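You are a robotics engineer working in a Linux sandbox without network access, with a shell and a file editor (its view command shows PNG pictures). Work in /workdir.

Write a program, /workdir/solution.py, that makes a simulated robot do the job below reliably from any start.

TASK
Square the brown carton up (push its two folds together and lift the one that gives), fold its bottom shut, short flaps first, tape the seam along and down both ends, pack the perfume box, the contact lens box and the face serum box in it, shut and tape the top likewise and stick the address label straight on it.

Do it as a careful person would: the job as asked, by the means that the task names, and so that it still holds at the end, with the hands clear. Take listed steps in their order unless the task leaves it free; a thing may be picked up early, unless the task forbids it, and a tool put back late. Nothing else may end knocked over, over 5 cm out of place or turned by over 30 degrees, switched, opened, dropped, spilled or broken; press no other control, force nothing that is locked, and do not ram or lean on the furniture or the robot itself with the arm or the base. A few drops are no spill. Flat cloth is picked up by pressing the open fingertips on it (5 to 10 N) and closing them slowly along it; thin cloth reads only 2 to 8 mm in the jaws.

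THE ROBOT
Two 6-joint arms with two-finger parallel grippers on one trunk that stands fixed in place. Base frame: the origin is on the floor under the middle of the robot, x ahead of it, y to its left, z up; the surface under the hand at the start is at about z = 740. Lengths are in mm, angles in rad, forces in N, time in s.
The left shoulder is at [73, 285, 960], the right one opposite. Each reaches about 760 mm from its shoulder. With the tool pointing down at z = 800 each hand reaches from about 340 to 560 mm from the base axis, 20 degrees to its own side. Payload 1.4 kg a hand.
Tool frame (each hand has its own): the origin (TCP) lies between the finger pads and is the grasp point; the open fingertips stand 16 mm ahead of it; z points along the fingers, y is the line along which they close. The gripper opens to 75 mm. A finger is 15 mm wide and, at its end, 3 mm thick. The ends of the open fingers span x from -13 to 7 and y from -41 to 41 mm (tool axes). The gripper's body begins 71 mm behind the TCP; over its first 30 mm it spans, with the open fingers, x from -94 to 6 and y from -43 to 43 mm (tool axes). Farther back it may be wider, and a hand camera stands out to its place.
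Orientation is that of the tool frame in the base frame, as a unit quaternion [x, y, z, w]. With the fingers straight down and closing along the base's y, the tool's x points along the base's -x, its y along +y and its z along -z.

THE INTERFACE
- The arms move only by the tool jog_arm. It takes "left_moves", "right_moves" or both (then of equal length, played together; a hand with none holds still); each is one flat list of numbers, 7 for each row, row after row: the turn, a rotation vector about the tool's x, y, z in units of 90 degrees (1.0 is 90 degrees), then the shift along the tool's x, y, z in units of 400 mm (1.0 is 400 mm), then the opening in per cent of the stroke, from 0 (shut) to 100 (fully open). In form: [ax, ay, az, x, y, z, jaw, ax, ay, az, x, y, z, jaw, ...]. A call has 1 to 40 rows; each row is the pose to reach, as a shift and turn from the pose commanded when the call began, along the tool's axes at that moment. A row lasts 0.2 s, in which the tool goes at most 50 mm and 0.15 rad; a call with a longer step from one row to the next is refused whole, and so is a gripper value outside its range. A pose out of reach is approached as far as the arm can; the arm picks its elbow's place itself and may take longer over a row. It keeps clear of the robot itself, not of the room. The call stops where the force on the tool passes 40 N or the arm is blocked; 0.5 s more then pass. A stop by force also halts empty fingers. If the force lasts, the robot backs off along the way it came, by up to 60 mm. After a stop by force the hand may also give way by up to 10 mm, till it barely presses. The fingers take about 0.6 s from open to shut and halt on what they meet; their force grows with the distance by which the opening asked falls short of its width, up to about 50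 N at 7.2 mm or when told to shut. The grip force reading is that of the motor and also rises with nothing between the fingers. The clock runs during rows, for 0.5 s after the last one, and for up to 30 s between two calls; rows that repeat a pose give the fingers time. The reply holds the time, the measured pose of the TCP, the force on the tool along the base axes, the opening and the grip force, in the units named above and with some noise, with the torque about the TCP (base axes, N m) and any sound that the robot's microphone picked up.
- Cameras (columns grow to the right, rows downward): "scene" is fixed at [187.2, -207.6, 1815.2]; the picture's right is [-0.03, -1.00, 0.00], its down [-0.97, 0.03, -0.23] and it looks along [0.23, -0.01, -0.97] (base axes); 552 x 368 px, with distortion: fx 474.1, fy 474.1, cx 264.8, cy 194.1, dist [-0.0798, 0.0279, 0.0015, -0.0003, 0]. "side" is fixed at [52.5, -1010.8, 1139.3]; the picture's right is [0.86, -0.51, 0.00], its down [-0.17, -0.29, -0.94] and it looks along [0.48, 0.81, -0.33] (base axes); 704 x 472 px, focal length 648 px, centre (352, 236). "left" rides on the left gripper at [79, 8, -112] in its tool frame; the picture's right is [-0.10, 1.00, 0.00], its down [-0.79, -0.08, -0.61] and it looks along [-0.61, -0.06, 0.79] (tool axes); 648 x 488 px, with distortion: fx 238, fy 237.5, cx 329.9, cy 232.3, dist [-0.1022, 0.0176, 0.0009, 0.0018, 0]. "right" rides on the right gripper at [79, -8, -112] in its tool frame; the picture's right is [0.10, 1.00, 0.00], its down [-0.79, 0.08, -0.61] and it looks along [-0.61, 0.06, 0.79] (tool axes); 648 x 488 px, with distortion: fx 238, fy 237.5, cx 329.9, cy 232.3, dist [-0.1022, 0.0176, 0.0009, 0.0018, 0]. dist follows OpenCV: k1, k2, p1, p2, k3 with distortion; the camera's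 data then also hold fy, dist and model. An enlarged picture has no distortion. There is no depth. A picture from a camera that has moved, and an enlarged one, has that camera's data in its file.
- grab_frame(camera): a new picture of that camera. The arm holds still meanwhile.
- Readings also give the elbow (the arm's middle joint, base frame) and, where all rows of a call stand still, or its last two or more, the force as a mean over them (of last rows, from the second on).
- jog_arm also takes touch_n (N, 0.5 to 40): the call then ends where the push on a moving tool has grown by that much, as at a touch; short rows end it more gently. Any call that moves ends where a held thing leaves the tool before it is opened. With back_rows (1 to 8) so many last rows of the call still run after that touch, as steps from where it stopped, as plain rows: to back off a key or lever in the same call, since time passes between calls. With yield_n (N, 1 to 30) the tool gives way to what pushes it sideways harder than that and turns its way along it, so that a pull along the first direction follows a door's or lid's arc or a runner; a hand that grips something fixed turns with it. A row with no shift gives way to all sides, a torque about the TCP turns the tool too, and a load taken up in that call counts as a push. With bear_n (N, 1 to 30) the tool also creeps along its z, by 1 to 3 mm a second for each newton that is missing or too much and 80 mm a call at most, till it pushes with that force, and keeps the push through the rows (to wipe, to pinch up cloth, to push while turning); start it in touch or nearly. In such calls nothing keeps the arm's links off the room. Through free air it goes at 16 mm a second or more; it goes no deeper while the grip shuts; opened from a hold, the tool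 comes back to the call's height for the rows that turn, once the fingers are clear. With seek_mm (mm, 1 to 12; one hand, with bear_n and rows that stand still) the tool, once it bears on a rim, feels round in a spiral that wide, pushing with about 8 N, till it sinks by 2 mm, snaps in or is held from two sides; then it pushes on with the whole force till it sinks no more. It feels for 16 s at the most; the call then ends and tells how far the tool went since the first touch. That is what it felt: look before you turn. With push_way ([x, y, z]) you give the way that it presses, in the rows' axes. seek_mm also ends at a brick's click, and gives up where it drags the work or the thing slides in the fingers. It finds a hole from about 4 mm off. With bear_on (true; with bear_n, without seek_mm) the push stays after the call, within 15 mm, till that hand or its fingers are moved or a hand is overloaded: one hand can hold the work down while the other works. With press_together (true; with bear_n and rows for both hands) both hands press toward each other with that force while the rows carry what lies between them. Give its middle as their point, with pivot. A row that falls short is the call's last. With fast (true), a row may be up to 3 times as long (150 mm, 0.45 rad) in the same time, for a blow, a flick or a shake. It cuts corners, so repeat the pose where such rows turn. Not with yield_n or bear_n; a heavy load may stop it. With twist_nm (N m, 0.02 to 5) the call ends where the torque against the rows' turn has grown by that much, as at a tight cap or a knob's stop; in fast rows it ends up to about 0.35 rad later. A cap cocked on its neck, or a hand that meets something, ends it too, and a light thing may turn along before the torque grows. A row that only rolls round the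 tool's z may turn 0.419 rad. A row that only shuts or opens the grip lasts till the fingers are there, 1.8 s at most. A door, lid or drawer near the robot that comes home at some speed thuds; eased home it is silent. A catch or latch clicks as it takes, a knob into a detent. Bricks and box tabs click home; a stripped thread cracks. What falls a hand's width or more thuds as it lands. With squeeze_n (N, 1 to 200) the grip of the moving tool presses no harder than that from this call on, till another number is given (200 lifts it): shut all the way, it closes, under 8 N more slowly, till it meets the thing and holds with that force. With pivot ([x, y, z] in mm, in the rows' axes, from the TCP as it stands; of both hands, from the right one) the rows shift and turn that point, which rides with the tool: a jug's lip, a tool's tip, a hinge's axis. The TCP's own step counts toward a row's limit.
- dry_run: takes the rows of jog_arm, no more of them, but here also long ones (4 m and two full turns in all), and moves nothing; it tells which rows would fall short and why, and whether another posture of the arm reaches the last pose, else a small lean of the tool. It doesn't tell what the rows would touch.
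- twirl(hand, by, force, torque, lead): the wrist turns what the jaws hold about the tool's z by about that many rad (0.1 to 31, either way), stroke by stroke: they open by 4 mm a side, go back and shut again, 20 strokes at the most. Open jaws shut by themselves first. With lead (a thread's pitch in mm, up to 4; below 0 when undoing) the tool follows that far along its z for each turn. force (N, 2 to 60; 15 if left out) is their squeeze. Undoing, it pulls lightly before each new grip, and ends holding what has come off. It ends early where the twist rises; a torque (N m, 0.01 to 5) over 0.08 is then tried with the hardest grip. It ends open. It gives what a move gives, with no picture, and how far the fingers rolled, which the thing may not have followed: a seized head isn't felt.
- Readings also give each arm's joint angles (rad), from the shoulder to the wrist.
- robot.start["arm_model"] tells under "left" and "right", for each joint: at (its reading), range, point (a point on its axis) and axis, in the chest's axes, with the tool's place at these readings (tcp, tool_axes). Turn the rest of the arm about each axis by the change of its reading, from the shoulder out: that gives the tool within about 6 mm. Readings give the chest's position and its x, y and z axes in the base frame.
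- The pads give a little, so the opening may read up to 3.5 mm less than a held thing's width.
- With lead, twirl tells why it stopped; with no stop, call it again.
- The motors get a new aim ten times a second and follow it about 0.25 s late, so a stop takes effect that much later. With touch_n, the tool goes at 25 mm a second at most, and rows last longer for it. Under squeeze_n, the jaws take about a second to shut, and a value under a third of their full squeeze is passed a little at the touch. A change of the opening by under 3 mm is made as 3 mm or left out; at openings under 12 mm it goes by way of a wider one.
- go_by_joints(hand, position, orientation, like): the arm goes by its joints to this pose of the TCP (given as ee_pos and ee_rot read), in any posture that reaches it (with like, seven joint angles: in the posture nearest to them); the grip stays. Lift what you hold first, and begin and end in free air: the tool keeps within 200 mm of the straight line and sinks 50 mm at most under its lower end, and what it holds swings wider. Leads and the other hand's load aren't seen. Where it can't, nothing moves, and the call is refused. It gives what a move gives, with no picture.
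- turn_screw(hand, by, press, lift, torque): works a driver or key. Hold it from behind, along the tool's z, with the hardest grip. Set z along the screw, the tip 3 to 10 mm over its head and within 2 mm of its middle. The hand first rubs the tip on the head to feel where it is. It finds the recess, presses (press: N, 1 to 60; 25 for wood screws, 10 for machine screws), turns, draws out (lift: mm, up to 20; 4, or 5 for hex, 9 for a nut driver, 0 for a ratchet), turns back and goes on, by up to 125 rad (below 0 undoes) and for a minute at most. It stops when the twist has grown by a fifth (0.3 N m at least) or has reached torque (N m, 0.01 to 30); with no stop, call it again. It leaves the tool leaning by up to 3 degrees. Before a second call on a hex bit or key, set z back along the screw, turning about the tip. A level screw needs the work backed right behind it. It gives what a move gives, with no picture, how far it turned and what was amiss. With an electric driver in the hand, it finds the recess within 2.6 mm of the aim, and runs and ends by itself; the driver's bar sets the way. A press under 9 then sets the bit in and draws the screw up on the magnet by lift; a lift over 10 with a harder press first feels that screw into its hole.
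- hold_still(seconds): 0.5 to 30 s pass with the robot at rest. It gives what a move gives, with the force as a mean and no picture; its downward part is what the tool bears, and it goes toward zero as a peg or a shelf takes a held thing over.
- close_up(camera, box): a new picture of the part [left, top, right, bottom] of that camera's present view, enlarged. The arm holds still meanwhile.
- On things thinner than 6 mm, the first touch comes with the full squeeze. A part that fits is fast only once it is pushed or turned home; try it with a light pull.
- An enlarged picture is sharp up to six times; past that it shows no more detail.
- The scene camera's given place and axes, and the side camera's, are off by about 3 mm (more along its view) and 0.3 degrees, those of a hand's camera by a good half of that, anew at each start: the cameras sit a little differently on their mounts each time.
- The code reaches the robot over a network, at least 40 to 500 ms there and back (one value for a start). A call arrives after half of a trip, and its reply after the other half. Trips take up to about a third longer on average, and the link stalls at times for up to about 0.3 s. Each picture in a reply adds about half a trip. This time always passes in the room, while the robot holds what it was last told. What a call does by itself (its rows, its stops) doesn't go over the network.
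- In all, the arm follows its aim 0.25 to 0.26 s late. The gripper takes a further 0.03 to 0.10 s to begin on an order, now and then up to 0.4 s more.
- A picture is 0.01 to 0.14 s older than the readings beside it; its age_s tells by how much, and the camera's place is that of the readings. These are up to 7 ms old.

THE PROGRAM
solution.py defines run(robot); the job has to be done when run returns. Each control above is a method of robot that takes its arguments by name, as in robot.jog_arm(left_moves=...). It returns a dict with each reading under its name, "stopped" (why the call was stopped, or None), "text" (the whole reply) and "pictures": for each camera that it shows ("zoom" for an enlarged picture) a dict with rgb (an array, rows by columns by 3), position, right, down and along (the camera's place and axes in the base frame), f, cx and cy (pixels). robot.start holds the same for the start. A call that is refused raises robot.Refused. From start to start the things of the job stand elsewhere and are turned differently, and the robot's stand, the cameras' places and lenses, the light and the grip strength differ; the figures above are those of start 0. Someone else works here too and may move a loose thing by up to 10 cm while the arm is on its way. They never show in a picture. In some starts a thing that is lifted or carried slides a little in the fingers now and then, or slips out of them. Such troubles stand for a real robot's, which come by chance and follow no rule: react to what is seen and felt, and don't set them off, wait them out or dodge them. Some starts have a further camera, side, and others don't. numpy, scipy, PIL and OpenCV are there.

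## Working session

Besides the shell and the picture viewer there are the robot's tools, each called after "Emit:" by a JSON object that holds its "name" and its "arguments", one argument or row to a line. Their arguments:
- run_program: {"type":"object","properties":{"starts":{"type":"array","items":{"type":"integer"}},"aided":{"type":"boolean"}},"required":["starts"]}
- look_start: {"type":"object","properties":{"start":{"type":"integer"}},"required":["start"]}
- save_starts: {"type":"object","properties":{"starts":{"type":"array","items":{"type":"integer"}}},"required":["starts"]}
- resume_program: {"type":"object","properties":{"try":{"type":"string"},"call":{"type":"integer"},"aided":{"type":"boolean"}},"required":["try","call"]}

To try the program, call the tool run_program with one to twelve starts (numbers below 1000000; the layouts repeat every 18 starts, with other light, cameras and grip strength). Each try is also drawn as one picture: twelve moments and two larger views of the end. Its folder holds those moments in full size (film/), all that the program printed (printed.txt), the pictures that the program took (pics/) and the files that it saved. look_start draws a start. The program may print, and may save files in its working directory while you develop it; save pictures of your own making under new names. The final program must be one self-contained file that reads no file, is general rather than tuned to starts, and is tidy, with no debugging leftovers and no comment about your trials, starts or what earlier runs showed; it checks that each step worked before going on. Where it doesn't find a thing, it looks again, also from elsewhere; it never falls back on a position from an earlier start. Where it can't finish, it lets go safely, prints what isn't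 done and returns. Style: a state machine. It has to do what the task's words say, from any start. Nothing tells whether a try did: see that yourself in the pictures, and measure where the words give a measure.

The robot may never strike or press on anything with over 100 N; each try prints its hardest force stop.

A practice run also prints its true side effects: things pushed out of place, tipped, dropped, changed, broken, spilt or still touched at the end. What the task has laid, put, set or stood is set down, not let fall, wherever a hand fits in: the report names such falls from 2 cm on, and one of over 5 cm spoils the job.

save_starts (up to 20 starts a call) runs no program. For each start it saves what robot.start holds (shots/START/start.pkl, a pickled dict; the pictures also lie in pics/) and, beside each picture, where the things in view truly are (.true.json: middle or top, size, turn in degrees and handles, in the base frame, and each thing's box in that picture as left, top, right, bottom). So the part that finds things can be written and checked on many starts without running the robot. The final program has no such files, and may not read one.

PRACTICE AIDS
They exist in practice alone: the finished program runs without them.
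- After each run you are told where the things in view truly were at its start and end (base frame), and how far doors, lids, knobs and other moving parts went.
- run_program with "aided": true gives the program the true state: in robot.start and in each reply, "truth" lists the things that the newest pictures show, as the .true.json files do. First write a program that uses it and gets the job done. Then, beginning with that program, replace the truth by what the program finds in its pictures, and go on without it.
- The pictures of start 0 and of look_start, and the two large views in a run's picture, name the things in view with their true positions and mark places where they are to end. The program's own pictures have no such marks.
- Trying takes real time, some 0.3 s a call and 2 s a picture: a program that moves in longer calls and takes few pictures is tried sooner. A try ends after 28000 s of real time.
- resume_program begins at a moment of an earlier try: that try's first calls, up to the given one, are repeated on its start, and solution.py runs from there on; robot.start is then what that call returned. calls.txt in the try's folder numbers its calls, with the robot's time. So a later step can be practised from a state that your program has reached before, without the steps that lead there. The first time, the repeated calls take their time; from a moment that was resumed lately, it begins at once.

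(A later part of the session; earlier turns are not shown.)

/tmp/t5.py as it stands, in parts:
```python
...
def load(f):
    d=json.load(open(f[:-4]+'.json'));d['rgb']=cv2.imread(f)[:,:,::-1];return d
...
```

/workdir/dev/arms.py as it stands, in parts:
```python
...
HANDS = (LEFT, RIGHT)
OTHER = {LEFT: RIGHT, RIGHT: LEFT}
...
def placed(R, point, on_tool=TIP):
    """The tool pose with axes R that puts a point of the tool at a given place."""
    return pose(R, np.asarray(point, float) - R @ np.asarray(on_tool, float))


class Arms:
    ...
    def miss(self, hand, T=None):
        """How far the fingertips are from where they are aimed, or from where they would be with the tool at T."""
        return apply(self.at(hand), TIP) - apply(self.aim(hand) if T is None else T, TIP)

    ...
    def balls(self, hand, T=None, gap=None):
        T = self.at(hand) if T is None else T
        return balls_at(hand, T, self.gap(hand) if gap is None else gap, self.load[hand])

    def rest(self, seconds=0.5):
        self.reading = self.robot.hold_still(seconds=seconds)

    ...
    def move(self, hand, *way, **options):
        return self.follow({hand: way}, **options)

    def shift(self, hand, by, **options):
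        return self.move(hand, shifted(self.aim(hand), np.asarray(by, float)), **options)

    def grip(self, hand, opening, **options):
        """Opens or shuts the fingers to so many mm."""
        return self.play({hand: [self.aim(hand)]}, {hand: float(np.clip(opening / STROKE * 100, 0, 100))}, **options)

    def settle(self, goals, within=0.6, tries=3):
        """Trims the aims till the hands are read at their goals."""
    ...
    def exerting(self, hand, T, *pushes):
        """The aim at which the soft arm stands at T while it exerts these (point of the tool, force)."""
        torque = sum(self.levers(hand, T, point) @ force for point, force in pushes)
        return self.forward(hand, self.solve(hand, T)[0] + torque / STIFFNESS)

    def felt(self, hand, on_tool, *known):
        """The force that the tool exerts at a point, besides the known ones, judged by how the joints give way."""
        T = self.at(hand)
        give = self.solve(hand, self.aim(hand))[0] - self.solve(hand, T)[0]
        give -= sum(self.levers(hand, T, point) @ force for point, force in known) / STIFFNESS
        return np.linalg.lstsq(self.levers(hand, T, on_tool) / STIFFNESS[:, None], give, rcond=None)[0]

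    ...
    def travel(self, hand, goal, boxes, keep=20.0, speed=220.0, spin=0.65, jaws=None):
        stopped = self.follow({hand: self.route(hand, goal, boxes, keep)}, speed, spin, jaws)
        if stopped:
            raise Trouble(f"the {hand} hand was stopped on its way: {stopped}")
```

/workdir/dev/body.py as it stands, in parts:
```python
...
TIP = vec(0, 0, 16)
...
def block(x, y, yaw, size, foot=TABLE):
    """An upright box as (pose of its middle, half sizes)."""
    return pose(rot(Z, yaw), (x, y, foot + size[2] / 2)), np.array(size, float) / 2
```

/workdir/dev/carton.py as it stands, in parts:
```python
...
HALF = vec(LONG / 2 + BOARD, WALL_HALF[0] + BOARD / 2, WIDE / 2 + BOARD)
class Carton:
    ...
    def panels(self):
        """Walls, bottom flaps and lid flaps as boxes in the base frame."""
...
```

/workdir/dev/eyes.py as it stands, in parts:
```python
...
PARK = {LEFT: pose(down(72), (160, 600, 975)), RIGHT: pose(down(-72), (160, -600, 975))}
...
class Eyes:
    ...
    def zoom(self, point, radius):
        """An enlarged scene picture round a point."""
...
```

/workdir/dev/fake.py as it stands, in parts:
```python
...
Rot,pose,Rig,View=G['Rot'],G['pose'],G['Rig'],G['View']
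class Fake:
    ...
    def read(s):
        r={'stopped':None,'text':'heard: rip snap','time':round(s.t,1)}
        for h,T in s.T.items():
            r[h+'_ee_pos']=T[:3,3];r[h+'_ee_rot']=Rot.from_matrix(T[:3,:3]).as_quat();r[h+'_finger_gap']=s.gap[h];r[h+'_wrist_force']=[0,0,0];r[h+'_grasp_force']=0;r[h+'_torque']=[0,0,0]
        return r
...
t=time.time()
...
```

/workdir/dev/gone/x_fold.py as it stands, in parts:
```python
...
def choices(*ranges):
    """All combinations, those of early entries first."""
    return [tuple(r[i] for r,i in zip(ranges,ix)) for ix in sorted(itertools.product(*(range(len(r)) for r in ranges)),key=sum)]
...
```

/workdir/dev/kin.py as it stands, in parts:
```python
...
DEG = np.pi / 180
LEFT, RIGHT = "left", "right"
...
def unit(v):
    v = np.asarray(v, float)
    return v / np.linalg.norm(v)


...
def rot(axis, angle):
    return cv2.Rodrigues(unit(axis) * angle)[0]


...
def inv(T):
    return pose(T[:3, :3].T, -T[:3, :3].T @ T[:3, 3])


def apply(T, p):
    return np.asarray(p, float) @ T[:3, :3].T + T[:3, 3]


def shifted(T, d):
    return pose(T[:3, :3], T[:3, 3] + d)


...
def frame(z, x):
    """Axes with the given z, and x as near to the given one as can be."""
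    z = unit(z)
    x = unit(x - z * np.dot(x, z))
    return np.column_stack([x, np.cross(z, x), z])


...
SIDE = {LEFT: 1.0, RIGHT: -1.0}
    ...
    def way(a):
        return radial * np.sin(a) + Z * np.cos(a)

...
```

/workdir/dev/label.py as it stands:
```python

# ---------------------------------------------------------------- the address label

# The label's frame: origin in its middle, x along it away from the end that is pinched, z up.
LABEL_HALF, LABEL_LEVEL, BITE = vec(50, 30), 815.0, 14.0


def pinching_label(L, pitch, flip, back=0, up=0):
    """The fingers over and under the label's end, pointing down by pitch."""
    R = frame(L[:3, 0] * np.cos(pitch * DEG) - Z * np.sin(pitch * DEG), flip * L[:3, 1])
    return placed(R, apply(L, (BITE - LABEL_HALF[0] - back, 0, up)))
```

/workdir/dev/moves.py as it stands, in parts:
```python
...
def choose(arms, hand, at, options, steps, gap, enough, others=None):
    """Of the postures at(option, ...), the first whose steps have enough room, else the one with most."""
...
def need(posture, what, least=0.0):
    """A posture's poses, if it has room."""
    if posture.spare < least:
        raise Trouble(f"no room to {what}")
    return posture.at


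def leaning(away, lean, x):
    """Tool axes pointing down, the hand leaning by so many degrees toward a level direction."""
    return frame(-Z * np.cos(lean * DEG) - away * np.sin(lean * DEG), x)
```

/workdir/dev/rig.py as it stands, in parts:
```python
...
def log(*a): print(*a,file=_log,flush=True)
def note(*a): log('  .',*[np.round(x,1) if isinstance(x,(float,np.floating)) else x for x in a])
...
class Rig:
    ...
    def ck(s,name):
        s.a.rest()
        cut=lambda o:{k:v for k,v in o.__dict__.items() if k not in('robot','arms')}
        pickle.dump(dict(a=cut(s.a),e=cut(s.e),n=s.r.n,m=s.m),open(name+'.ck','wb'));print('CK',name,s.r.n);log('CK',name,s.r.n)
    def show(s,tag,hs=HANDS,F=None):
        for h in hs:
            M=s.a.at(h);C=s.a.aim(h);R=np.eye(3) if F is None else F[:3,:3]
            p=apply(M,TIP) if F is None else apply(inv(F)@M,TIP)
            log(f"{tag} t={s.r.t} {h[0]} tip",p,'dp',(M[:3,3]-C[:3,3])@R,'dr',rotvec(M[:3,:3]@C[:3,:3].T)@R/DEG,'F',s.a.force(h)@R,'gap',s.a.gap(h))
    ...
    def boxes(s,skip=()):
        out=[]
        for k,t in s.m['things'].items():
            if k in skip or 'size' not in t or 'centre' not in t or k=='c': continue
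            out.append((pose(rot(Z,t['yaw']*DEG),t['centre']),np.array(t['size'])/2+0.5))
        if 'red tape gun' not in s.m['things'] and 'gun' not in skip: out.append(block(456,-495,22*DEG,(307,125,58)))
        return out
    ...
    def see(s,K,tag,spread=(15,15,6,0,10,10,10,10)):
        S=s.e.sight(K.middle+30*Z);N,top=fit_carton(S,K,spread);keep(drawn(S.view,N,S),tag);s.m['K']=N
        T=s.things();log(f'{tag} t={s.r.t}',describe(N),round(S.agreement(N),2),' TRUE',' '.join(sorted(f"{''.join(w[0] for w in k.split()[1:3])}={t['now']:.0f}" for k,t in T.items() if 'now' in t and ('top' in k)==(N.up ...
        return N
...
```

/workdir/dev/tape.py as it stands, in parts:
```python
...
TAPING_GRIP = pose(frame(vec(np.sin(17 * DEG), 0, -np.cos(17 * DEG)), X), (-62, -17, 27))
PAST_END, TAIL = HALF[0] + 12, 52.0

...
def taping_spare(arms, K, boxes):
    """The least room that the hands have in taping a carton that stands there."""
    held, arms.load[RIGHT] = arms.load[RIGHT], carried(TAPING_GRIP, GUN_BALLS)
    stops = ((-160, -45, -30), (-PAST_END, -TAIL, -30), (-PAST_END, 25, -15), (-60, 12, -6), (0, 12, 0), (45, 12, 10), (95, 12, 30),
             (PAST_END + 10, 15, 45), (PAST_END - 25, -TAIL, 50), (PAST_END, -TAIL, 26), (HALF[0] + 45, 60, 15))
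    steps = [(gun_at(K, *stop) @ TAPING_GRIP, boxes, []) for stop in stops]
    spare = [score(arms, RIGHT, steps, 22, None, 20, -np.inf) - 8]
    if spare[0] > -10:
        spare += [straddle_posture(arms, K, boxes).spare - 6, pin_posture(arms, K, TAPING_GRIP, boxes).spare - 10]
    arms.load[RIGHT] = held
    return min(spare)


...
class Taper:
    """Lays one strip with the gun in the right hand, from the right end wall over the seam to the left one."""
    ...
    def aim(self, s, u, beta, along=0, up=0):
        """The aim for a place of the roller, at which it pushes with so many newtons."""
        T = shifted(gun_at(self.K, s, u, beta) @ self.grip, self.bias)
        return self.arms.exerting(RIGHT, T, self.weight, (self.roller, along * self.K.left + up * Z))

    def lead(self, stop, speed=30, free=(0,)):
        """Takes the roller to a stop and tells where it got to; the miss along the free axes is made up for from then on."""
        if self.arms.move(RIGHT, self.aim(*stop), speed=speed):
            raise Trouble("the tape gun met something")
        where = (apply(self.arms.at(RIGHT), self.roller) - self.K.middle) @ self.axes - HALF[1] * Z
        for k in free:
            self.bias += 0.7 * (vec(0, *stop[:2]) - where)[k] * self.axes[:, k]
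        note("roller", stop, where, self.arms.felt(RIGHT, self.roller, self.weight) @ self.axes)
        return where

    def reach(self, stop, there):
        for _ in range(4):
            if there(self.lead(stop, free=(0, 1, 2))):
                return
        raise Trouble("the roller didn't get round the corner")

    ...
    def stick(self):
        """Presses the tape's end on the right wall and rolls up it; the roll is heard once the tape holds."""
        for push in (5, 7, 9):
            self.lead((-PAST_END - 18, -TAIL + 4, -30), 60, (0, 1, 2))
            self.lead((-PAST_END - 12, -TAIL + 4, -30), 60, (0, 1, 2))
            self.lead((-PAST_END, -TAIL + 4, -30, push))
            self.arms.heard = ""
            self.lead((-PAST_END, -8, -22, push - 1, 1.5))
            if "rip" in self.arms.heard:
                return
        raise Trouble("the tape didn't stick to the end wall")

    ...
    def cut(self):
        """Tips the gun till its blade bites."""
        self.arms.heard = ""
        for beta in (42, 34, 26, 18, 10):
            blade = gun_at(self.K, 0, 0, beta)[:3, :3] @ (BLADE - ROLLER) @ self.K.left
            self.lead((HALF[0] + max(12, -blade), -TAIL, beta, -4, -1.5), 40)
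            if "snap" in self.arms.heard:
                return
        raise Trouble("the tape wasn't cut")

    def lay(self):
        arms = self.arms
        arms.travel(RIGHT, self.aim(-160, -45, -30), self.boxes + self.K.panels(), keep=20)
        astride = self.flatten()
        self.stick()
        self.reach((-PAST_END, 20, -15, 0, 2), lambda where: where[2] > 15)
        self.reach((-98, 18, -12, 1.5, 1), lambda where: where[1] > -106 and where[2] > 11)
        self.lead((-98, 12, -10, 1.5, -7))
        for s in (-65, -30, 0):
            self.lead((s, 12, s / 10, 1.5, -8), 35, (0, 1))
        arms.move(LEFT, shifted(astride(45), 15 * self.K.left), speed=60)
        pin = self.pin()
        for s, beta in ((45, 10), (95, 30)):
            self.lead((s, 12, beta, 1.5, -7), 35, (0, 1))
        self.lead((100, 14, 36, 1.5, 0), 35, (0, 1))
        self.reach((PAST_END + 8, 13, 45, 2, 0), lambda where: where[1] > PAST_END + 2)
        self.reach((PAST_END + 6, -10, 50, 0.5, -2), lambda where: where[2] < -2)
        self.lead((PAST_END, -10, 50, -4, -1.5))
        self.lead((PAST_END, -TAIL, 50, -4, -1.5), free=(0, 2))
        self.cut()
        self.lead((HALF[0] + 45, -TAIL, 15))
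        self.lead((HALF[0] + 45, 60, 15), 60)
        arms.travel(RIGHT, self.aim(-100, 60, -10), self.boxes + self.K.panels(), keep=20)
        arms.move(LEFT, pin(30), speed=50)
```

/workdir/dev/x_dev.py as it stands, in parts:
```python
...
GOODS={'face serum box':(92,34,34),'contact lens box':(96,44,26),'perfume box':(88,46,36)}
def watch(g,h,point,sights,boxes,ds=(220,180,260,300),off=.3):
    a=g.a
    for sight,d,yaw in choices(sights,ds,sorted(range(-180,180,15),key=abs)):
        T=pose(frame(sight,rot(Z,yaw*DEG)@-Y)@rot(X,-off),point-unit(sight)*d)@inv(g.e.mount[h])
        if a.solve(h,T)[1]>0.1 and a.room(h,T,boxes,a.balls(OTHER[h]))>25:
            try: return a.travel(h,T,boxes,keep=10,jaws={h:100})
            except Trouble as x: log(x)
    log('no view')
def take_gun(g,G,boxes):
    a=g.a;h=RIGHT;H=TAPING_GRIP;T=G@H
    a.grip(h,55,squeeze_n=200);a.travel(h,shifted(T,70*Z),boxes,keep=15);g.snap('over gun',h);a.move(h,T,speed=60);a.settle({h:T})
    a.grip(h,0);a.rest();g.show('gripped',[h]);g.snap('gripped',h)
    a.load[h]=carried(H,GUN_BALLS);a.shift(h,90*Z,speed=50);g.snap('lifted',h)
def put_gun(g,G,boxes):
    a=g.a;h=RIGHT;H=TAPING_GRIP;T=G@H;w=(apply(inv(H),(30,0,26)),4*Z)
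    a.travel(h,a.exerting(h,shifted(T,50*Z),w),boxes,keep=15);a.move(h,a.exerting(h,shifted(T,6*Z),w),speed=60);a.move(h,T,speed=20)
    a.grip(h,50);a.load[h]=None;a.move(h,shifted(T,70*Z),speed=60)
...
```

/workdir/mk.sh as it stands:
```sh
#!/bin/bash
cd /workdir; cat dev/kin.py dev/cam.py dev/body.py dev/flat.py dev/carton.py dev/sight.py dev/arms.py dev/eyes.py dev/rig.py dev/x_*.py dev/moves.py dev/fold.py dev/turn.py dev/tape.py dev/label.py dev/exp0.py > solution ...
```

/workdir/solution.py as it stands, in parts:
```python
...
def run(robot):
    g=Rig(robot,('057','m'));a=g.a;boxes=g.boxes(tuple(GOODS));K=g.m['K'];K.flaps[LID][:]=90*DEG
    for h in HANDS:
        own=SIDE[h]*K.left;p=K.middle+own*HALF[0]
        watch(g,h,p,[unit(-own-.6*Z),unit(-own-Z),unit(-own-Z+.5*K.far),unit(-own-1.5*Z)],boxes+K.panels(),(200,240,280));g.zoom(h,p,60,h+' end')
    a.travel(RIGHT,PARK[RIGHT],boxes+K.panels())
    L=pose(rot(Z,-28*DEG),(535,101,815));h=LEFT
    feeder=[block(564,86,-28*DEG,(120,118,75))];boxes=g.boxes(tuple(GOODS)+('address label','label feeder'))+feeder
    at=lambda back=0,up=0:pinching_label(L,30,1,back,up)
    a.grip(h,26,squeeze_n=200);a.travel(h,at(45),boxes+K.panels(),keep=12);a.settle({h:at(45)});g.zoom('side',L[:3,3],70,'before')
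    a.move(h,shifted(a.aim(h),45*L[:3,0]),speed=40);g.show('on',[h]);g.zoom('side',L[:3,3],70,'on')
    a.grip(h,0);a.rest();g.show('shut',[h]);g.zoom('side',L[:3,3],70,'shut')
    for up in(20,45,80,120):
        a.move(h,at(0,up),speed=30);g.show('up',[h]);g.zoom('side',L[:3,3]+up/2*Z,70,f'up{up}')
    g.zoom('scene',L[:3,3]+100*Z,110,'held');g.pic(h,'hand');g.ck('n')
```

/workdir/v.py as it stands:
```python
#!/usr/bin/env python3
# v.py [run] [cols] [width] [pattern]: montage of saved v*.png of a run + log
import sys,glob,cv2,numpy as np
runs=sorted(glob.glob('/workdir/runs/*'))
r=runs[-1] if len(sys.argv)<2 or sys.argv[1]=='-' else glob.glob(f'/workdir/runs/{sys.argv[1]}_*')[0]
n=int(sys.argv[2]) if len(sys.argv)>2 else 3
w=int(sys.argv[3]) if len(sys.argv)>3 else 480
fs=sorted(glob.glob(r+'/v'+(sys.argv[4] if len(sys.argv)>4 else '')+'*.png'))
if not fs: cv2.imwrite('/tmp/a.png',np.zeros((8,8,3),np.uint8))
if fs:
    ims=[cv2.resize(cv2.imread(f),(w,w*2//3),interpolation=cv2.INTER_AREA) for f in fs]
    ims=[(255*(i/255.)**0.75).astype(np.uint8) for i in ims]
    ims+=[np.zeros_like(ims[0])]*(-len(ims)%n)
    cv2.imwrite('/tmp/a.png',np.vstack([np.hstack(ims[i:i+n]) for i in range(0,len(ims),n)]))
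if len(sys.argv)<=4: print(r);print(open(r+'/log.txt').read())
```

```bash
cd /workdir && python3 - <<'E'
s=open('dev/tape.py').read()
s=s.replace("PAST_END, TAIL = HALF[0] + 12, 52.0","PAST_END, TAIL, HEELED = HALF[0] + 12, 50.0, 60.0")
s=s.replace("(PAST_END + 10, 15, 45), (PAST_END - 25, -TAIL, 50)","(PAST_END + 10, 15, 50), (PAST_END - 25, -TAIL, HEELED)")
s=s.replace('''        note("roller", stop, where, self.arms.felt(RIGHT, self.roller, self.weight) @ self.axes)''','''        nose = (self.arms.at(RIGHT) @ inv(self.grip))[:3, 0] @ self.axes
        note("roller", np.round(stop), where, np.arctan2(-nose[1], -nose[2]) / DEG, self.arms.felt(RIGHT, self.roller, self.weight) @ self.axes)''')
s=s.replace('''            self.lead((-PAST_END - 18, -TAIL + 4, -30), 60, (0, 1, 2))
            self.lead((-PAST_END - 12, -TAIL + 4, -30), 60, (0, 1, 2))
            self.lead((-PAST_END, -TAIL + 4, -30, push))
''','''            self.lead((-PAST_END - 20, -TAIL - 6, -30), 60, (0, 1, 2))
            self.lead((-PAST_END - 12, -TAIL - 3, -30), 60, (0, 1, 2))
            self.lead((-PAST_END, -TAIL, -30, push, 0.5))
''')
s=s.replace("for beta in (42, 34, 26, 18, 10):","for beta in (48, 40, 32, 24, 16, 8):")
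s=s.replace('''        self.reach((PAST_END + 8, 13, 45, 2, 0), lambda where: where[1] > PAST_END + 2)
        self.reach((PAST_END + 6, -10, 50, 0.5, -2), lambda where: where[2] < -2)
        self.lead((PAST_END, -10, 50, -4, -1.5))
        self.lead((PAST_END, -TAIL, 50, -4, -1.5), free=(0, 2))
''','''        self.reach((PAST_END + 8, 13, 50, 2, 0), lambda where: where[1] > PAST_END + 2)
        self.reach((PAST_END + 6, -3, HEELED, 0.5, -1), lambda where: where[2] < 0)
        self.lead((PAST_END, -10, HEELED, -3, -1.5))
        self.lead((PAST_END, -30, HEELED, -3, -1.5), free=(0, 2))
        self.lead((PAST_END, -TAIL, HEELED, -3, -1.5), free=(0, 2))
''')
s=s.replace("-TAIL, beta, -4, -1.5), 40)","-TAIL, beta, -3, -1.5), 40)")
s=s.replace("        self.cut()\n        self.lead((HALF[0] + 45, -TAIL, 15))\n        self.lead((HALF[0] + 45, 60, 15), 60)","        self.cut()\n        self.lead((HALF[0] + 55, -TAIL, 30))\n        self.lead((HALF[0] + 55, 60, 20), 60)")
open('dev/tape.py','w').write(s)
E
cat >> dev/label.py <<'E'


def label_place(K, hand):
    """Where the label belongs: along the seam, on the near flap, its pinched end toward the hand."""
    return pose(frame(Z, -SIDE[hand] * K.left), K.middle - 36 * K.far + HALF[1] * Z)


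def laying_way(L, pitch, flip):
    """The pinch's way down, on which the drooping end touches first and then stays."""
    return [pinching_label(L, pitch, flip, reach - 86, up) for reach, up in
            ((59, 90), (59, 62), (69, 48), (77, 34), (82, 20), (84, 10), (84, 5))]


def smoothing_posture(arms, L, hand, K, boxes, others, span):
    """Fingertips on the label; at(x, height)."""
    own = SIDE[hand] * K.left

    def at(option, x, up=0):
        lean, pitch, flip = option
        R = rot(K.left, -pitch * DEG) @ leaning(own, lean, flip * own)
        return placed(R, apply(L, (x, 0, up)), (5 if flip > 0 else -8, 0, 16))

    return choose(arms, hand, at, choices((35, 25, 45, 15), (0,), (1, -1)),
                  lambda at: [(at(x, up), boxes, []) for x in span for up in (30, 0)], 40, 12, others)
E
cat > dev/exp0.py <<'E'
def run(robot):
    g=Rig(robot,('057','i'));a=g.a;K=g.m['K']
    def park(*hs):
        for h in hs: a.travel(h,PARK[h],boxes+K.panels())
    G=pose(rot(Z,22*DEG),(457,-492,740));boxes=g.boxes(tuple(GOODS)+('gun',))
    take_gun(g,G,boxes+K.panels());t=Taper(a,K,TAPING_GRIP,boxes)
    t.lay();put_gun(g,G,boxes+K.panels());boxes=g.boxes(tuple(GOODS));park(*HANDS);K=g.see(K,'taped',(15,15,6,0,0,0,0,0));g.zoom('side',K.middle,130,'side');g.ck('m')
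    h=LEFT;own=SIDE[h]*K.left;p=K.middle+own*HALF[0]
    watch(g,h,p,[unit(-own-.6*Z),unit(-own-Z),unit(-own-Z+.5*K.far),unit(-own-1.5*Z)],boxes+K.panels(),(200,240,280));g.zoom(h,p,70,h+' end')
    L=pose(rot(Z,-28*DEG),(535,101,815))
    feeder=[block(564,86,-28*DEG,(120,118,75))];boxes=g.boxes(tuple(GOODS)+('address label','label feeder'))+feeder
    at=lambda back=0,up=0:pinching_label(L,30,1,back,up)
    a.grip(h,26,squeeze_n=200);a.travel(h,at(45),boxes+K.panels(),keep=12);a.move(h,at(8),speed=40);a.settle({h:at(8)})
    a.move(h,shifted(a.aim(h),8*L[:3,0]),speed=40);g.show('on',[h])
    a.grip(h,0);a.move(h,at(0,45),speed=30);a.move(h,at(0,120),speed=60)
    P=label_place(K,h);way=laying_way(P,30,1);a.load[h]=np.array([(x,0,z,22) for x in(-15,15) for z in(35,60,85)],float)
    a.travel(h,way[0],boxes+K.panels(),keep=20);a.settle({h:way[0]});g.zoom('scene',P[:3,3]+40*Z,110,'held');g.ck('n');a.load[h]=None
    off=a.aim(h)@inv(way[0]);way=[off@T for T in way]
    a.move(h,*way[1:4],speed=30);g.zoom('side',P[:3,3],70,'half');a.move(h,*way[4:],speed=30);g.show('laid',[h]);g.zoom('side',P[:3,3],70,'laid')
    o=OTHER[h];at=need(smoothing_posture(a,P,o,K,boxes,a.balls(h),(0,42)),'press')
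    a.grip(o,36);a.travel(o,at(0,30),boxes+K.panels(),keep=12);a.move(o,at(0,2),speed=40)
    for x in(0,42): a.move(o,a.exerting(o,at(x),(TIP,-4*Z)),speed=40);note('press',a.miss(o,at(x)),a.felt(o,TIP))
    g.zoom('side',P[:3,3],70,'pressed');g.ck('o')
    a.move(h,shifted(a.aim(h),4*Z),jaws={h:16});a.rest();g.zoom('side',P[:3,3],70,'opened')
    a.shift(h,-40*P[:3,0],speed=30);g.zoom('side',P[:3,3],70,'out');a.shift(h,50*Z)
    a.move(o,at(42,40));park(o)
    at=need(smoothing_posture(a,P,h,K,boxes,a.balls(o),(42,-48)),'smooth')
    for gap in(36,0):
        a.grip(h,gap);a.travel(h,at(30,30),boxes+K.panels(),keep=12);a.move(h,at(30,2),speed=40)
        for x in(30,-10,-50): a.move(h,a.exerting(h,at(x),(TIP,-4*Z+1.5*K.left)),speed=40);note('smooth',x,a.miss(h,at(x))@P[:3,:3],a.felt(h,TIP))
        a.move(h,at(-50,30))
    park(h);g.zoom('side',P[:3,3],70,'end');g.zoom('scene',P[:3,3],110,'end');log('target',P[:3,3],K.yaw);g.ck('q')
E
./mk.sh && python3 dev/fake.py 2>&1 | tail -3
```

```text
target [ 355.  -162.6  844.4] 43.800000057295776

cpu 1.2 sim 181
```

Emit:
{"name": "resume_program", "arguments": {
  "try": "057_start8",
  "call": 743,
  "aided": true
}}

```text
start 8: the program crashed; ended at 1172 s after 49 calls; force stops 0; side effects: lp carton front top is still touched; lp gun is still touched; picture: runs/059_start8/film.png
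truly, at the start (base frame, mm): brown carton middle [340.0, -108.0, 742.0], turned -79.0 degrees; perfume box middle [357.0, 194.0, 758.0], turned 119.0 degrees; brown carton inside top [296.0, -117.0, 818.0], turned -79.0 degrees; contact lens box middle [272.0, 184.0, 753.0], turned 95.0 degrees; face serum box middle [526.0, 264.0, 757.0], turned -100.0 degrees; address label middle [535.0, 101.0, 815.0], turned -118.0 degrees; brown carton left wall middle [334.0, -79.0, 748.0], turned to 2.0 degrees (shut 90.0, open 0.0); brown carton left bottom flap middle [251.0, -96.0, 748.0], turned to 0.0 degrees (shut 90.0, open 0.0); brown carton front bottom flap middle [253.0, -126.0, 742.0], turned to 0.0 degrees (shut 90.0, open 0.0); brown carton left top flap middle [417.0, -62.0, 748.0], turned to 0.0 degrees (shut 90.0, open 0.0); brown carton back wall middle [370.0, -255.0, 751.0], turned to 178.0 degrees (shut 90.0, open 0.0); brown carton front top flap middle [427.0, -91.0, 742.0], turned to 0.0 degrees (shut 90.0, open 0.0); brown carton back bottom flap middle [283.0, -273.0, 751.0], turned to 0.0 degrees (shut 90.0, open 0.0); brown carton right wall middle [376.0, -285.0, 744.0], turned to 2.0 degrees (shut 90.0, open 0.0); brown carton right bottom flap middle [293.0, -302.0, 744.0], turned to -0.0 degrees (shut 90.0, open 0.0); brown carton back top flap middle [457.0, -238.0, 751.0], turned to 0.0 degrees (shut 90.0, open 0.0)
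truly, at the end (base frame, mm): brown carton middle [434.0, -86.0, 792.0], turned -46.0 degrees; address label middle [535.0, 101.0, 815.0], turned -118.0 degrees; brown carton front top flap middle [406.0, -112.0, 843.0], turned to 90.3 degrees (shut 90.0, open 0.0); brown carton left top flap middle [332.0, -90.0, 839.0], turned to 90.0 degrees (shut 90.0, open 0.0); red tape gun middle [306.0, -77.0, 960.0], turned -66.0 degrees; brown carton back top flap middle [352.0, -168.0, 843.0], turned to 90.3 degrees (shut 90.0, open 0.0); brown carton right top flap middle [426.0, -190.0, 839.0], turned to 90.0 degrees (shut 90.0, open 0.0); brown carton front bottom flap middle [406.0, -112.0, 742.0], turned to 90.0 degrees (shut 90.0, open 0.0); brown carton left wall middle [305.0, -63.0, 792.0], turned to 88.8 degrees (shut 90.0, open 0.0); brown carton back bottom flap middle [352.0, -168.0, 742.0], turned to 90.0 degrees (shut 90.0, open 0.0); brown carton back wall middle [325.0, -194.0, 792.0], turned to 91.2 degrees (shut 90.0, open 0.0); brown carton right wall middle [453.0, -217.0, 792.0], turned to 88.8 degrees (shut 90.0, open 0.0); label feeder middle [564.0, 86.0, 777.0], turned -118.0 degrees; brown carton leaflet middle [750.0, -275.0, 873.0], turned -86.0 degrees
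truly, parts that move: brown carton left wall turns from 90 (shut) to 0 (open) degrees: 2 at the start, 2 to 88.8 on the way, 88.8 at the end; brown carton left bottom flap turns from 90 (shut) to 0 (open) degrees: 0 at the start, 0 to 0 on the way, 0 at the end; brown carton front bottom flap turns from 90 (shut) to 0 (open) degrees: 0 at the start, 0 to 90 on the way, 90 at the end; brown carton left top flap turns from 90 (shut) to 0 (open) degrees: 0 at the start, 0 to 90.1 on the way, 90 at the end; brown carton back wall turns from 90 (shut) to 0 (open) degrees: 178 at the start, 91.2 to 178 on the way, 91.2 at the end; brown carton front top flap turns from 90 (shut) to 0 (open) degrees: 0 at the start, -8.4 to 90.3 on the way, 90.3 at the end; brown carton back bottom flap turns from 90 (shut) to 0 (open) degrees: 0 at the start, 0 to 90 on the way, 90 at the end; brown carton right wall turns from 90 (shut) to 0 (open) degrees: 2 at the start, 2 to 88.8 on the way, 88.8 at the end
Traceback (most recent call last):
  File "solution.py", line 1626, in run
    t.lay();put_gun(g,G,boxes+K.panels());boxes=g.boxes(tuple(GOODS));park(*HANDS);K=g.see(K,'taped',(15,15,6,0,0,0,0,0));g.zoom('side',K.middle,130,'side');g.ck('m')
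    ~~~~~^^
  File "solution.py", line 1580, in lay
    self.cut()
    ~~~~~~~~^^
  File "solution.py", line 1558, in cut
    raise Trouble("the tape wasn't cut")
<run_path>.Trouble: the tape wasn't cut
```

```bash
cd /workdir && ./v.py - 4 400 | sed 's/np.float64//g; s/array//g' | cut -c1-170
```

```text
/workdir/runs/059_start8
gripped t=1089.8 r tip [ 412.  -530.   751.1] dp [-0.4 -0.4 -0.5] dr [-0.4  0.2 -0. ] F [-0.9  0.4 -0.2] gap 21.8
  . flat [ 2.2 -3.6  2.4] [-4.1  5.2 -0.1]
  . roller [-141.  -56.  -30.] [   1.4 -142.9  -47.8] -29.3 [ 1.7  0.9 -1.6]
  . roller [-133.  -53.  -30.] [  -0.  -132.   -50.4] -29.4 [ 2.5  0.8 -1.5]
   TEXT[766] heard: rip, snap, rip
  . roller [-121.  -50.  -30.    5.    0.] [   3.8 -112.6  -51.2] -29.5 [-2.9  4.3  0.3]
   TEXT[767] heard: snap, rip, rip
  . roller [-121.   -8.  -22.    4.    2.] [   4.  -112.9   -3.3] -21.6 [-3.7  3.6 -0.1]
  . roller [-121.   20.  -15.    0.    2.] [   0.1 -113.7   32.5] -15.0 [ 1.5  0.5 -2.6]
  . roller [-98.  18. -12.   2.   1.] [ -4.6 -77.7  17.8] -15.2 [ 2.2  0.6 -2.7]
   TEXT[770] heard: rip
  . roller [-98.  12. -10.   2.  -7.] [  0.4 -79.7   9.2] -16.4 [-3.3 -0.7 -9.1]
   TEXT[771] heard: rip
  . roller [-65.  12.  -6.   2.  -8.] [  7.6 -53.8   8.6] -11.7 [-7.9 -1.6 -8.2]
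   TEXT[772] heard: rip
  . roller [-30.  12.  -3.   2.  -8.] [ 10.9 -45.2   9.1] -4.9 [-10.7  -1.1  -5.7]
   TEXT[773] heard: rip
  . roller [ 0. 12.  0.  2. -8.] [  8.  -25.2   9.4] 2.2 [-11.    0.8  -2.4]
  . pin [ 1.5 -0.3  7.3] [-4.2  2.8 -9.4] [ 2.2  2.2 -7.6]
   TEXT[779] heard: rip, rip
  . roller [45. 12. 10.  2. -7.] [ 1.9 48.8 11.1] 10.4 [-8.3  1.6 -1.7]
  . roller [95. 12. 30.  2. -7.] [ -2.1 105.5  10.8] 29.2 [-7.9  4.1 -4.9]
  . roller [100.  14.  36.   2.   0.] [ -6.7 106.2  12.6] 33.9 [ 0.5 -0.2 -3.5]
  . roller [129.  13.  50.   2.   0.] [ -7.2 142.2  -5.9] 45.1 [ 3.3 -1.7 -0.8]
  . roller [127.  -3.  60.   0.  -1.] [ -3.1 125.6 -14.9] 55.4 [ 1.1 -1.3  0.7]
  . roller [121. -10.  60.  -3.  -2.] [ -2.5 116.  -17. ] 54.6 [ 2.1 -5.7 -0.6]
  . roller [121. -30.  60.  -3.  -2.] [ -0.5 116.7 -37. ] 54.5 [ 2.3 -6.  -0.9]
   TEXT[786] heard: snap
  . roller [121. -50.  60.  -3.  -2.] [ -0.2 117.  -52.2] 54.5 [ 2.4 -6.1 -1. ]
  . roller [121. -50.  48.  -3.  -2.] [ -0.4 116.  -44.8] 43.6 [ 1.4 -5.2 -1.5]
  . roller [121. -50.  40.  -3.  -2.] [  0.4 117.8 -42. ] 36.0 [ 0.5 -4.8 -1.4]
  . roller [124. -50.  32.  -3.  -2.] [ -2.  120.1 -38.4] 28.5 [ 2.2 -5.3 -3.2]
  . roller [127. -50.  24.  -3.  -2.] [  0.2 122.4 -36.6] 20.9 [ 0.3 -4.5 -1.7]
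  . roller [130. -50.  16.  -3.  -2.] [ -0.5 124.1 -32.1] 13.1 [ 2.5 -4.7 -4.5]
  . roller [132. -50.   8.  -3.  -2.] [  1.9 126.  -27.3] 5.2 [ 2.5 -4.4 -5.3]
```

View /tmp/a.png

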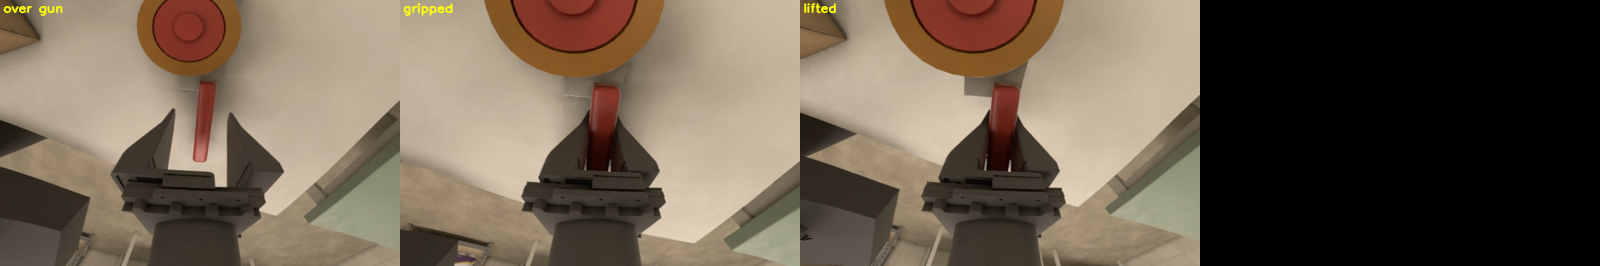

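```bash
cd /workdir && cat > dev/exp0.py <<'E'
def run(robot):
    g=Rig(robot,('057','i'));a=g.a;K=g.m['K']
    def park(*hs):
        for h in hs: a.travel(h,PARK[h],boxes+K.panels())
    G=pose(rot(Z,22*DEG),(457,-492,740));boxes=g.boxes(tuple(GOODS)+('gun',))
    take_gun(g,G,boxes+K.panels());t=Taper(a,K,TAPING_GRIP,boxes)
    lead=t.lead;n=[0]
    def spy(stop,*k,**kw):
        w=lead(stop,*k,**kw);n[0]+=1;p=apply(a.at(RIGHT),t.roller)
        if n[0] in(2,3,4,5,7,10,11,12,14,15,16,18): g.zoom('side',p,55,f'{g.r.n} s{stop[0]:.0f} u{stop[1]:.0f}')
        return w
    t.lead=spy
    def cut(): 
        t.lead((PAST_END,-TAIL,40,-3,-1.5),40)
    t.cut=cut
    t.lay();put_gun(g,G,boxes+K.panels());boxes=g.boxes(tuple(GOODS));park(*HANDS);K=g.see(K,'taped',(15,15,6,0,0,0,0,0));g.zoom('side',K.middle,130,'side');g.ck('m')
    h=LEFT;own=SIDE[h]*K.left;p=K.middle+own*HALF[0]
    watch(g,h,p,[unit(-own-.6*Z),unit(-own-Z),unit(-own-Z+.5*K.far),unit(-own-1.5*Z)],boxes+K.panels(),(200,240,280));g.zoom(h,p,70,h+' end')
E
./mk.sh && python3 dev/fake.py 2>&1 | tail -3
```

```text
cpu 0.7 sim 115
```

Emit:
{"name": "resume_program", "arguments": {
  "try": "057_start8",
  "call": 743,
  "aided": false
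}}

```text
start 8: the program ran to its end; ended at 1211 s after 73 calls; force stops 0; side effects: none; picture: runs/060_start8/film.png
truly, at the start (base frame, mm): brown carton middle [340.0, -108.0, 742.0], turned -79.0 degrees; perfume box middle [357.0, 194.0, 758.0], turned 119.0 degrees; brown carton inside top [296.0, -117.0, 818.0], turned -79.0 degrees; contact lens box middle [272.0, 184.0, 753.0], turned 95.0 degrees; face serum box middle [526.0, 264.0, 757.0], turned -100.0 degrees; address label middle [535.0, 101.0, 815.0], turned -118.0 degrees; brown carton left wall middle [334.0, -79.0, 748.0], turned to 2.0 degrees (shut 90.0, open 0.0); brown carton left bottom flap middle [251.0, -96.0, 748.0], turned to 0.0 degrees (shut 90.0, open 0.0); brown carton front bottom flap middle [253.0, -126.0, 742.0], turned to 0.0 degrees (shut 90.0, open 0.0); brown carton left top flap middle [417.0, -62.0, 748.0], turned to 0.0 degrees (shut 90.0, open 0.0); brown carton back wall middle [370.0, -255.0, 751.0], turned to 178.0 degrees (shut 90.0, open 0.0); brown carton front top flap middle [427.0, -91.0, 742.0], turned to 0.0 degrees (shut 90.0, open 0.0); brown carton back bottom flap middle [283.0, -273.0, 751.0], turned to 0.0 degrees (shut 90.0, open 0.0); brown carton right wall middle [376.0, -285.0, 744.0], turned to 2.0 degrees (shut 90.0, open 0.0); brown carton right bottom flap middle [293.0, -302.0, 744.0], turned to -0.0 degrees (shut 90.0, open 0.0); brown carton back top flap middle [457.0, -238.0, 751.0], turned to 0.0 degrees (shut 90.0, open 0.0)
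truly, at the end (base frame, mm): brown carton middle [433.0, -84.0, 792.0], turned -46.0 degrees; address label middle [535.0, 101.0, 815.0], turned -118.0 degrees; brown carton left wall middle [304.0, -61.0, 792.0], turned to 88.8 degrees (shut 90.0, open 0.0); brown carton left top flap middle [331.0, -88.0, 839.0], turned to 90.0 degrees (shut 90.0, open 0.0); brown carton left bottom flap middle [331.0, -88.0, 745.0], turned to 89.7 degrees (shut 90.0, open 0.0); brown carton back top flap middle [351.0, -166.0, 843.0], turned to 90.3 degrees (shut 90.0, open 0.0); brown carton front top flap middle [405.0, -110.0, 843.0], turned to 90.3 degrees (shut 90.0, open 0.0); brown carton back wall middle [323.0, -192.0, 792.0], turned to 91.2 degrees (shut 90.0, open 0.0); brown carton back bottom flap middle [351.0, -166.0, 742.0], turned to 90.0 degrees (shut 90.0, open 0.0); brown carton right top flap middle [425.0, -188.0, 839.0], turned to 90.0 degrees (shut 90.0, open 0.0); brown carton right wall middle [452.0, -215.0, 792.0], turned to 88.8 degrees (shut 90.0, open 0.0); label feeder middle [564.0, 86.0, 777.0], turned -118.0 degrees; red tape gun middle [451.0, -489.0, 769.0], turned 22.0 degrees
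truly, parts that move: brown carton left wall turns from 90 (shut) to 0 (open) degrees: 2 at the start, 2 to 88.8 on the way, 88.8 at the end; brown carton left bottom flap turns from 90 (shut) to 0 (open) degrees: 0 at the start, 0 to 89.7 on the way, 89.7 at the end; brown carton front bottom flap turns from 90 (shut) to 0 (open) degrees: 0 at the start, 0 to 90 on the way, 90 at the end; brown carton left top flap turns from 90 (shut) to 0 (open) degrees: 0 at the start, 0 to 90.1 on the way, 90 at the end; brown carton back wall turns from 90 (shut) to 0 (open) degrees: 178 at the start, 91.2 to 178 on the way, 91.2 at the end; brown carton front top flap turns from 90 (shut) to 0 (open) degrees: 0 at the start, 0 to 90.3 on the way, 90.3 at the end; brown carton back bottom flap turns from 90 (shut) to 0 (open) degrees: 0 at the start, 0 to 90 on the way, 90 at the end; brown carton right wall turns from 90 (shut) to 0 (open) degrees: 2 at the start, 2 to 88.8 on the way, 88.8 at the end
CK m 814
```

```bash
cd /workdir && rm runs/060_start8/v00[123]_*; ./v.py - 3 520 | sed 's/np.float64//g; s/array//g' | cut -c1-100 | grep -v roller
```

```text
/workdir/runs/060_start8
gripped t=1090.7 r tip [ 411.3 -529.5  751.7] dp [ 0.  -1.9  0.7] dr [-0.3  0.2 -0. ] F [-1.5  1.3  
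  . flat [ 2.3 -3.8  1.8] [-5.2  5.2  0.5]
   TEXT[768] heard: rip
   TEXT[770] heard: snap, rip, rip
   TEXT[775] heard: rip
   TEXT[777] heard: rip
   TEXT[778] heard: rip
   TEXT[779] heard: rip
  . pin [ 1.  -0.2  7.6] [-5.   2.2 -8.5] [ 2.4  1.9 -7.9]
   TEXT[786] heard: rip, rip
   TEXT[788] heard: rip, rip
   TEXT[795] heard: rip
   TEXT[797] heard: rip
   TEXT[798] heard: rip, snap, rip
   TEXT[800] heard: snap, rip, snap
taped t=1202.2 380.9 -139.1 792 yaw 43.8 skew 90 [90 90 90 90] 0.85  TRUE 
CK m 814
```

View /tmp/a.png

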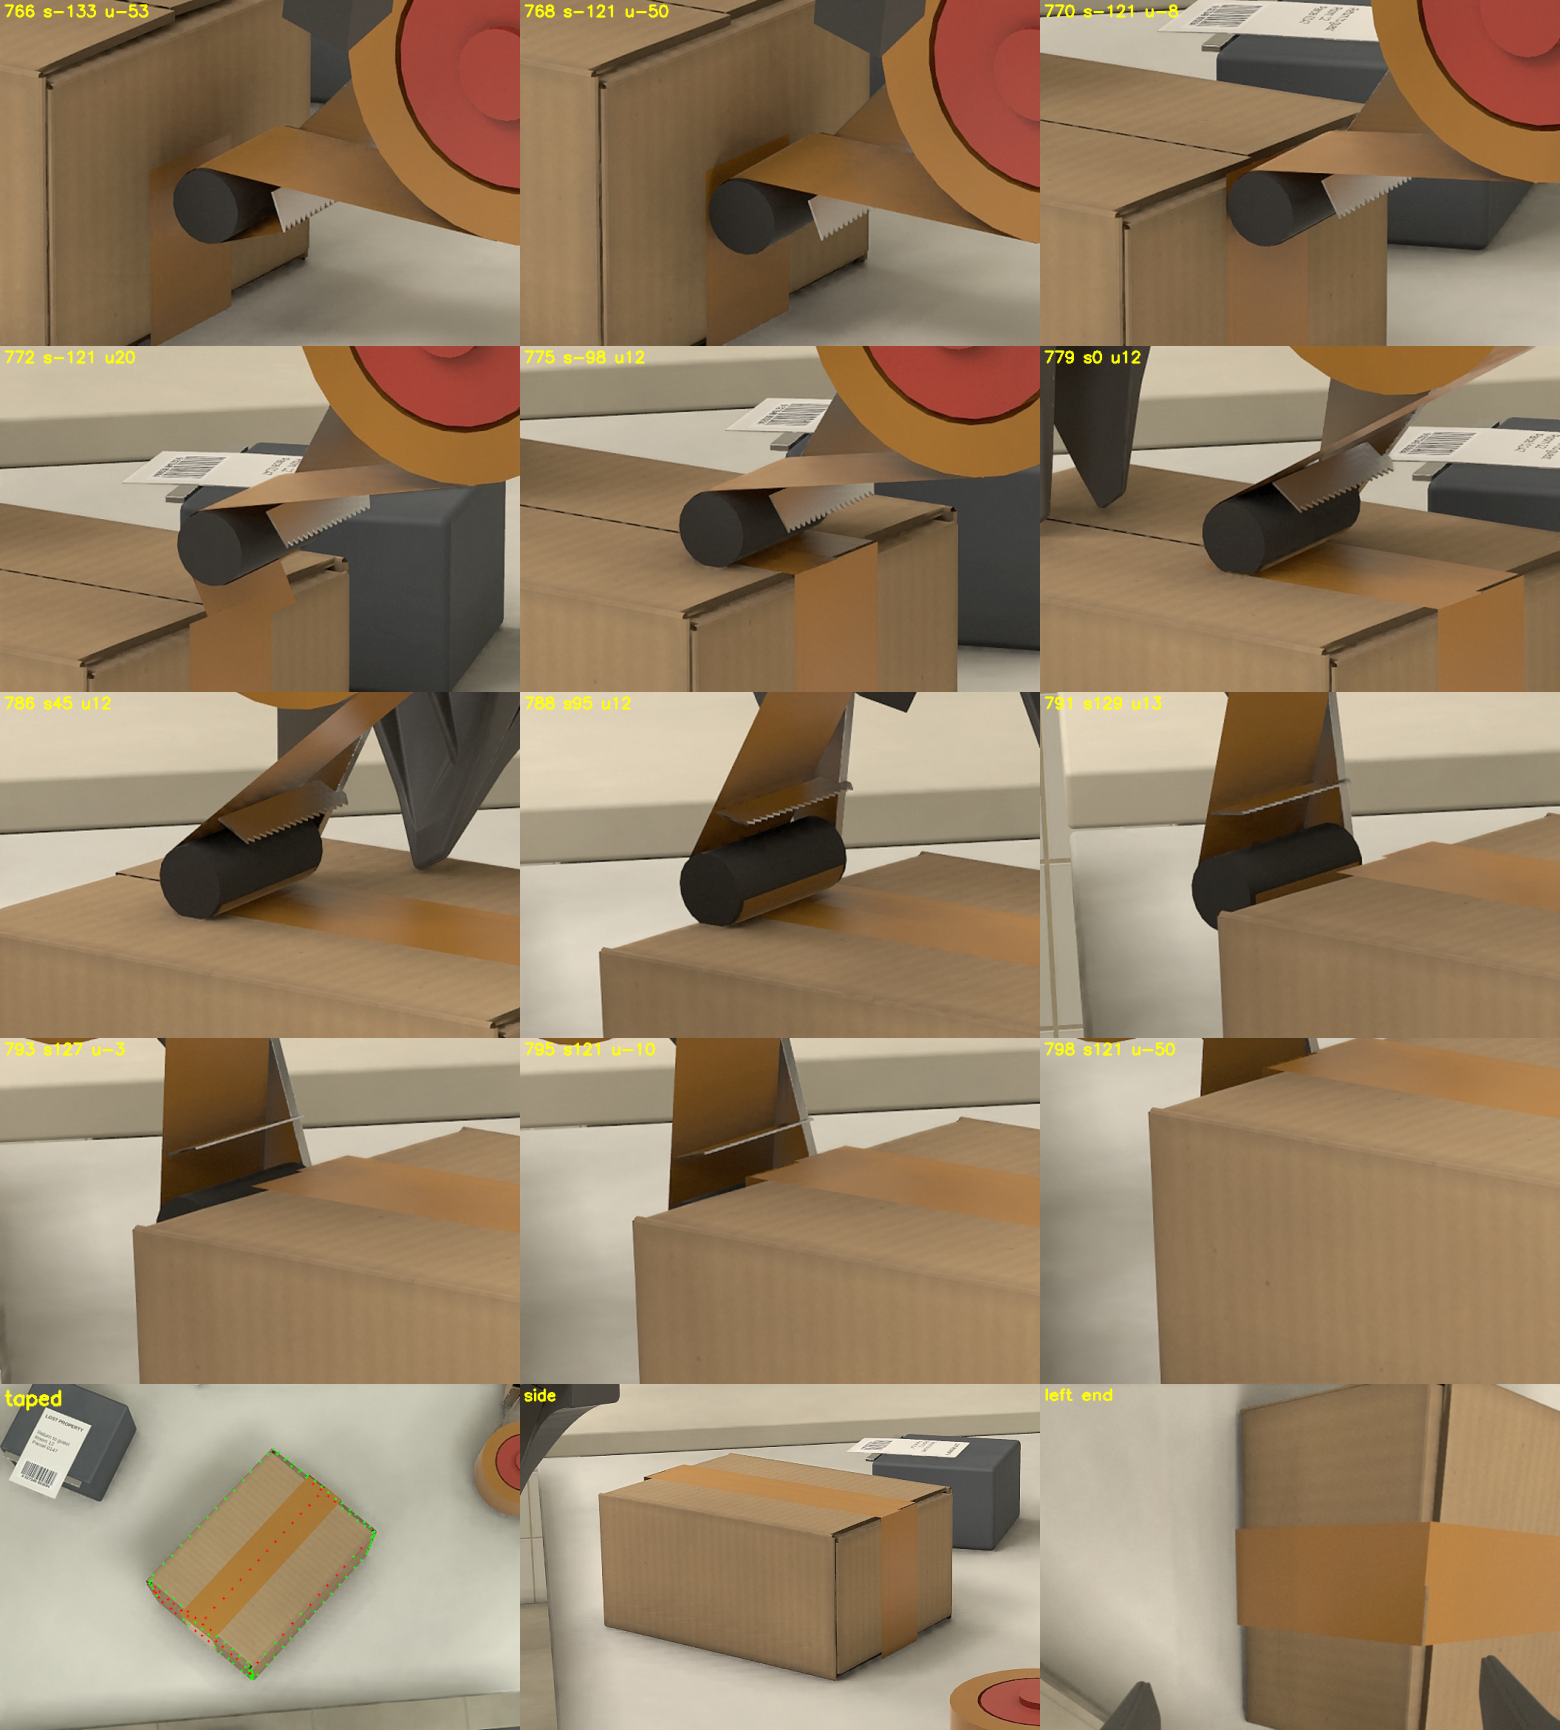

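```bash
cd /workdir && ls runs/059_start8/film/ | tr '\n' ' '; python3 -c "
from PIL import Image;import glob
for f in sorted(glob.glob('runs/059_start8/film/*'))[-3:]: print(f,Image.open(f).size)
"; sed 's/np.float64//g; s/array//g' runs/060_start8/log.txt | cut -c1-100 | sed -n '3,9p;26,46p'
```

```text
00_917s.png 01_917s.png 02_967s.png 03_967s.png 04_1018s.png 05_1018s.png 06_1072s.png 07_1072s.png 08_1129s.png 09_1129s.png 10_1172s.png 11_1172s.png runs/059_start8/film/09_1129s.png (640, 400)
runs/059_start8/film/10_1172s.png (640, 400)
runs/059_start8/film/11_1172s.png (640, 400)
  . roller [-141.  -56.  -30.] [   1.1 -142.2  -47.6] -29.1 [ 1.6  0.9 -1.5]
  . roller [-133.  -53.  -30.] [   0.4 -132.4  -49.1] -29.6 [ 3.1  0.8 -1.7]
   TEXT[768] heard: rip
  . roller [-121.  -50.  -30.    5.    0.] [   4.2 -112.4  -52.4] -29.6 [-3.7  4.2  0.4]
   TEXT[770] heard: snap, rip, rip
  . roller [-121.   -8.  -22.    4.    2.] [   3.4 -112.9   -4.8] -21.4 [-2.5  3.6  0.3]
  . roller [-121.   20.  -15.    0.    2.] [  -0.5 -115.    30.8] -14.9 [ 2.1  0.5 -2.5]
  . roller [127.  -3.  60.   0.  -1.] [ -2.9 126.  -13.7] 55.6 [ 1.4 -1.6  0.1]
   TEXT[795] heard: rip
  . roller [121. -10.  60.  -3.  -2.] [ -2.1 118.1 -17.3] 54.8 [ 1.7 -5.   0.2]
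   TEXT[797] heard: rip
  . roller [121. -30.  60.  -3.  -2.] [ -1.3 118.4 -38.5] 54.6 [ 2.1 -5.2  0.4]
   TEXT[798] heard: rip, snap, rip
  . roller [121. -50.  60.  -3.  -2.] [ -0.3 118.9 -52.8] 54.4 [ 2.5 -5.6  0.1]
   TEXT[800] heard: snap, rip, snap
  . roller [121. -50.  40.  -3.  -2.] [  0.2 119.2 -43.2] 35.9 [ 0.3 -4.6 -0.8]
  . roller [164. -50.  30.] [ -4.3 145.6 -29.5] 29.6 [ 4.7 -2.1 -4.9]
  . roller [164.  60.  20.] [ -0.7 143.   82.6] 19.6 [ 2.8 -0.8 -3.6]
taped t=1202.2 380.9 -139.1 792 yaw 43.8 skew 90 [90 90 90 90] 0.85  TRUE 
CK m 814
```

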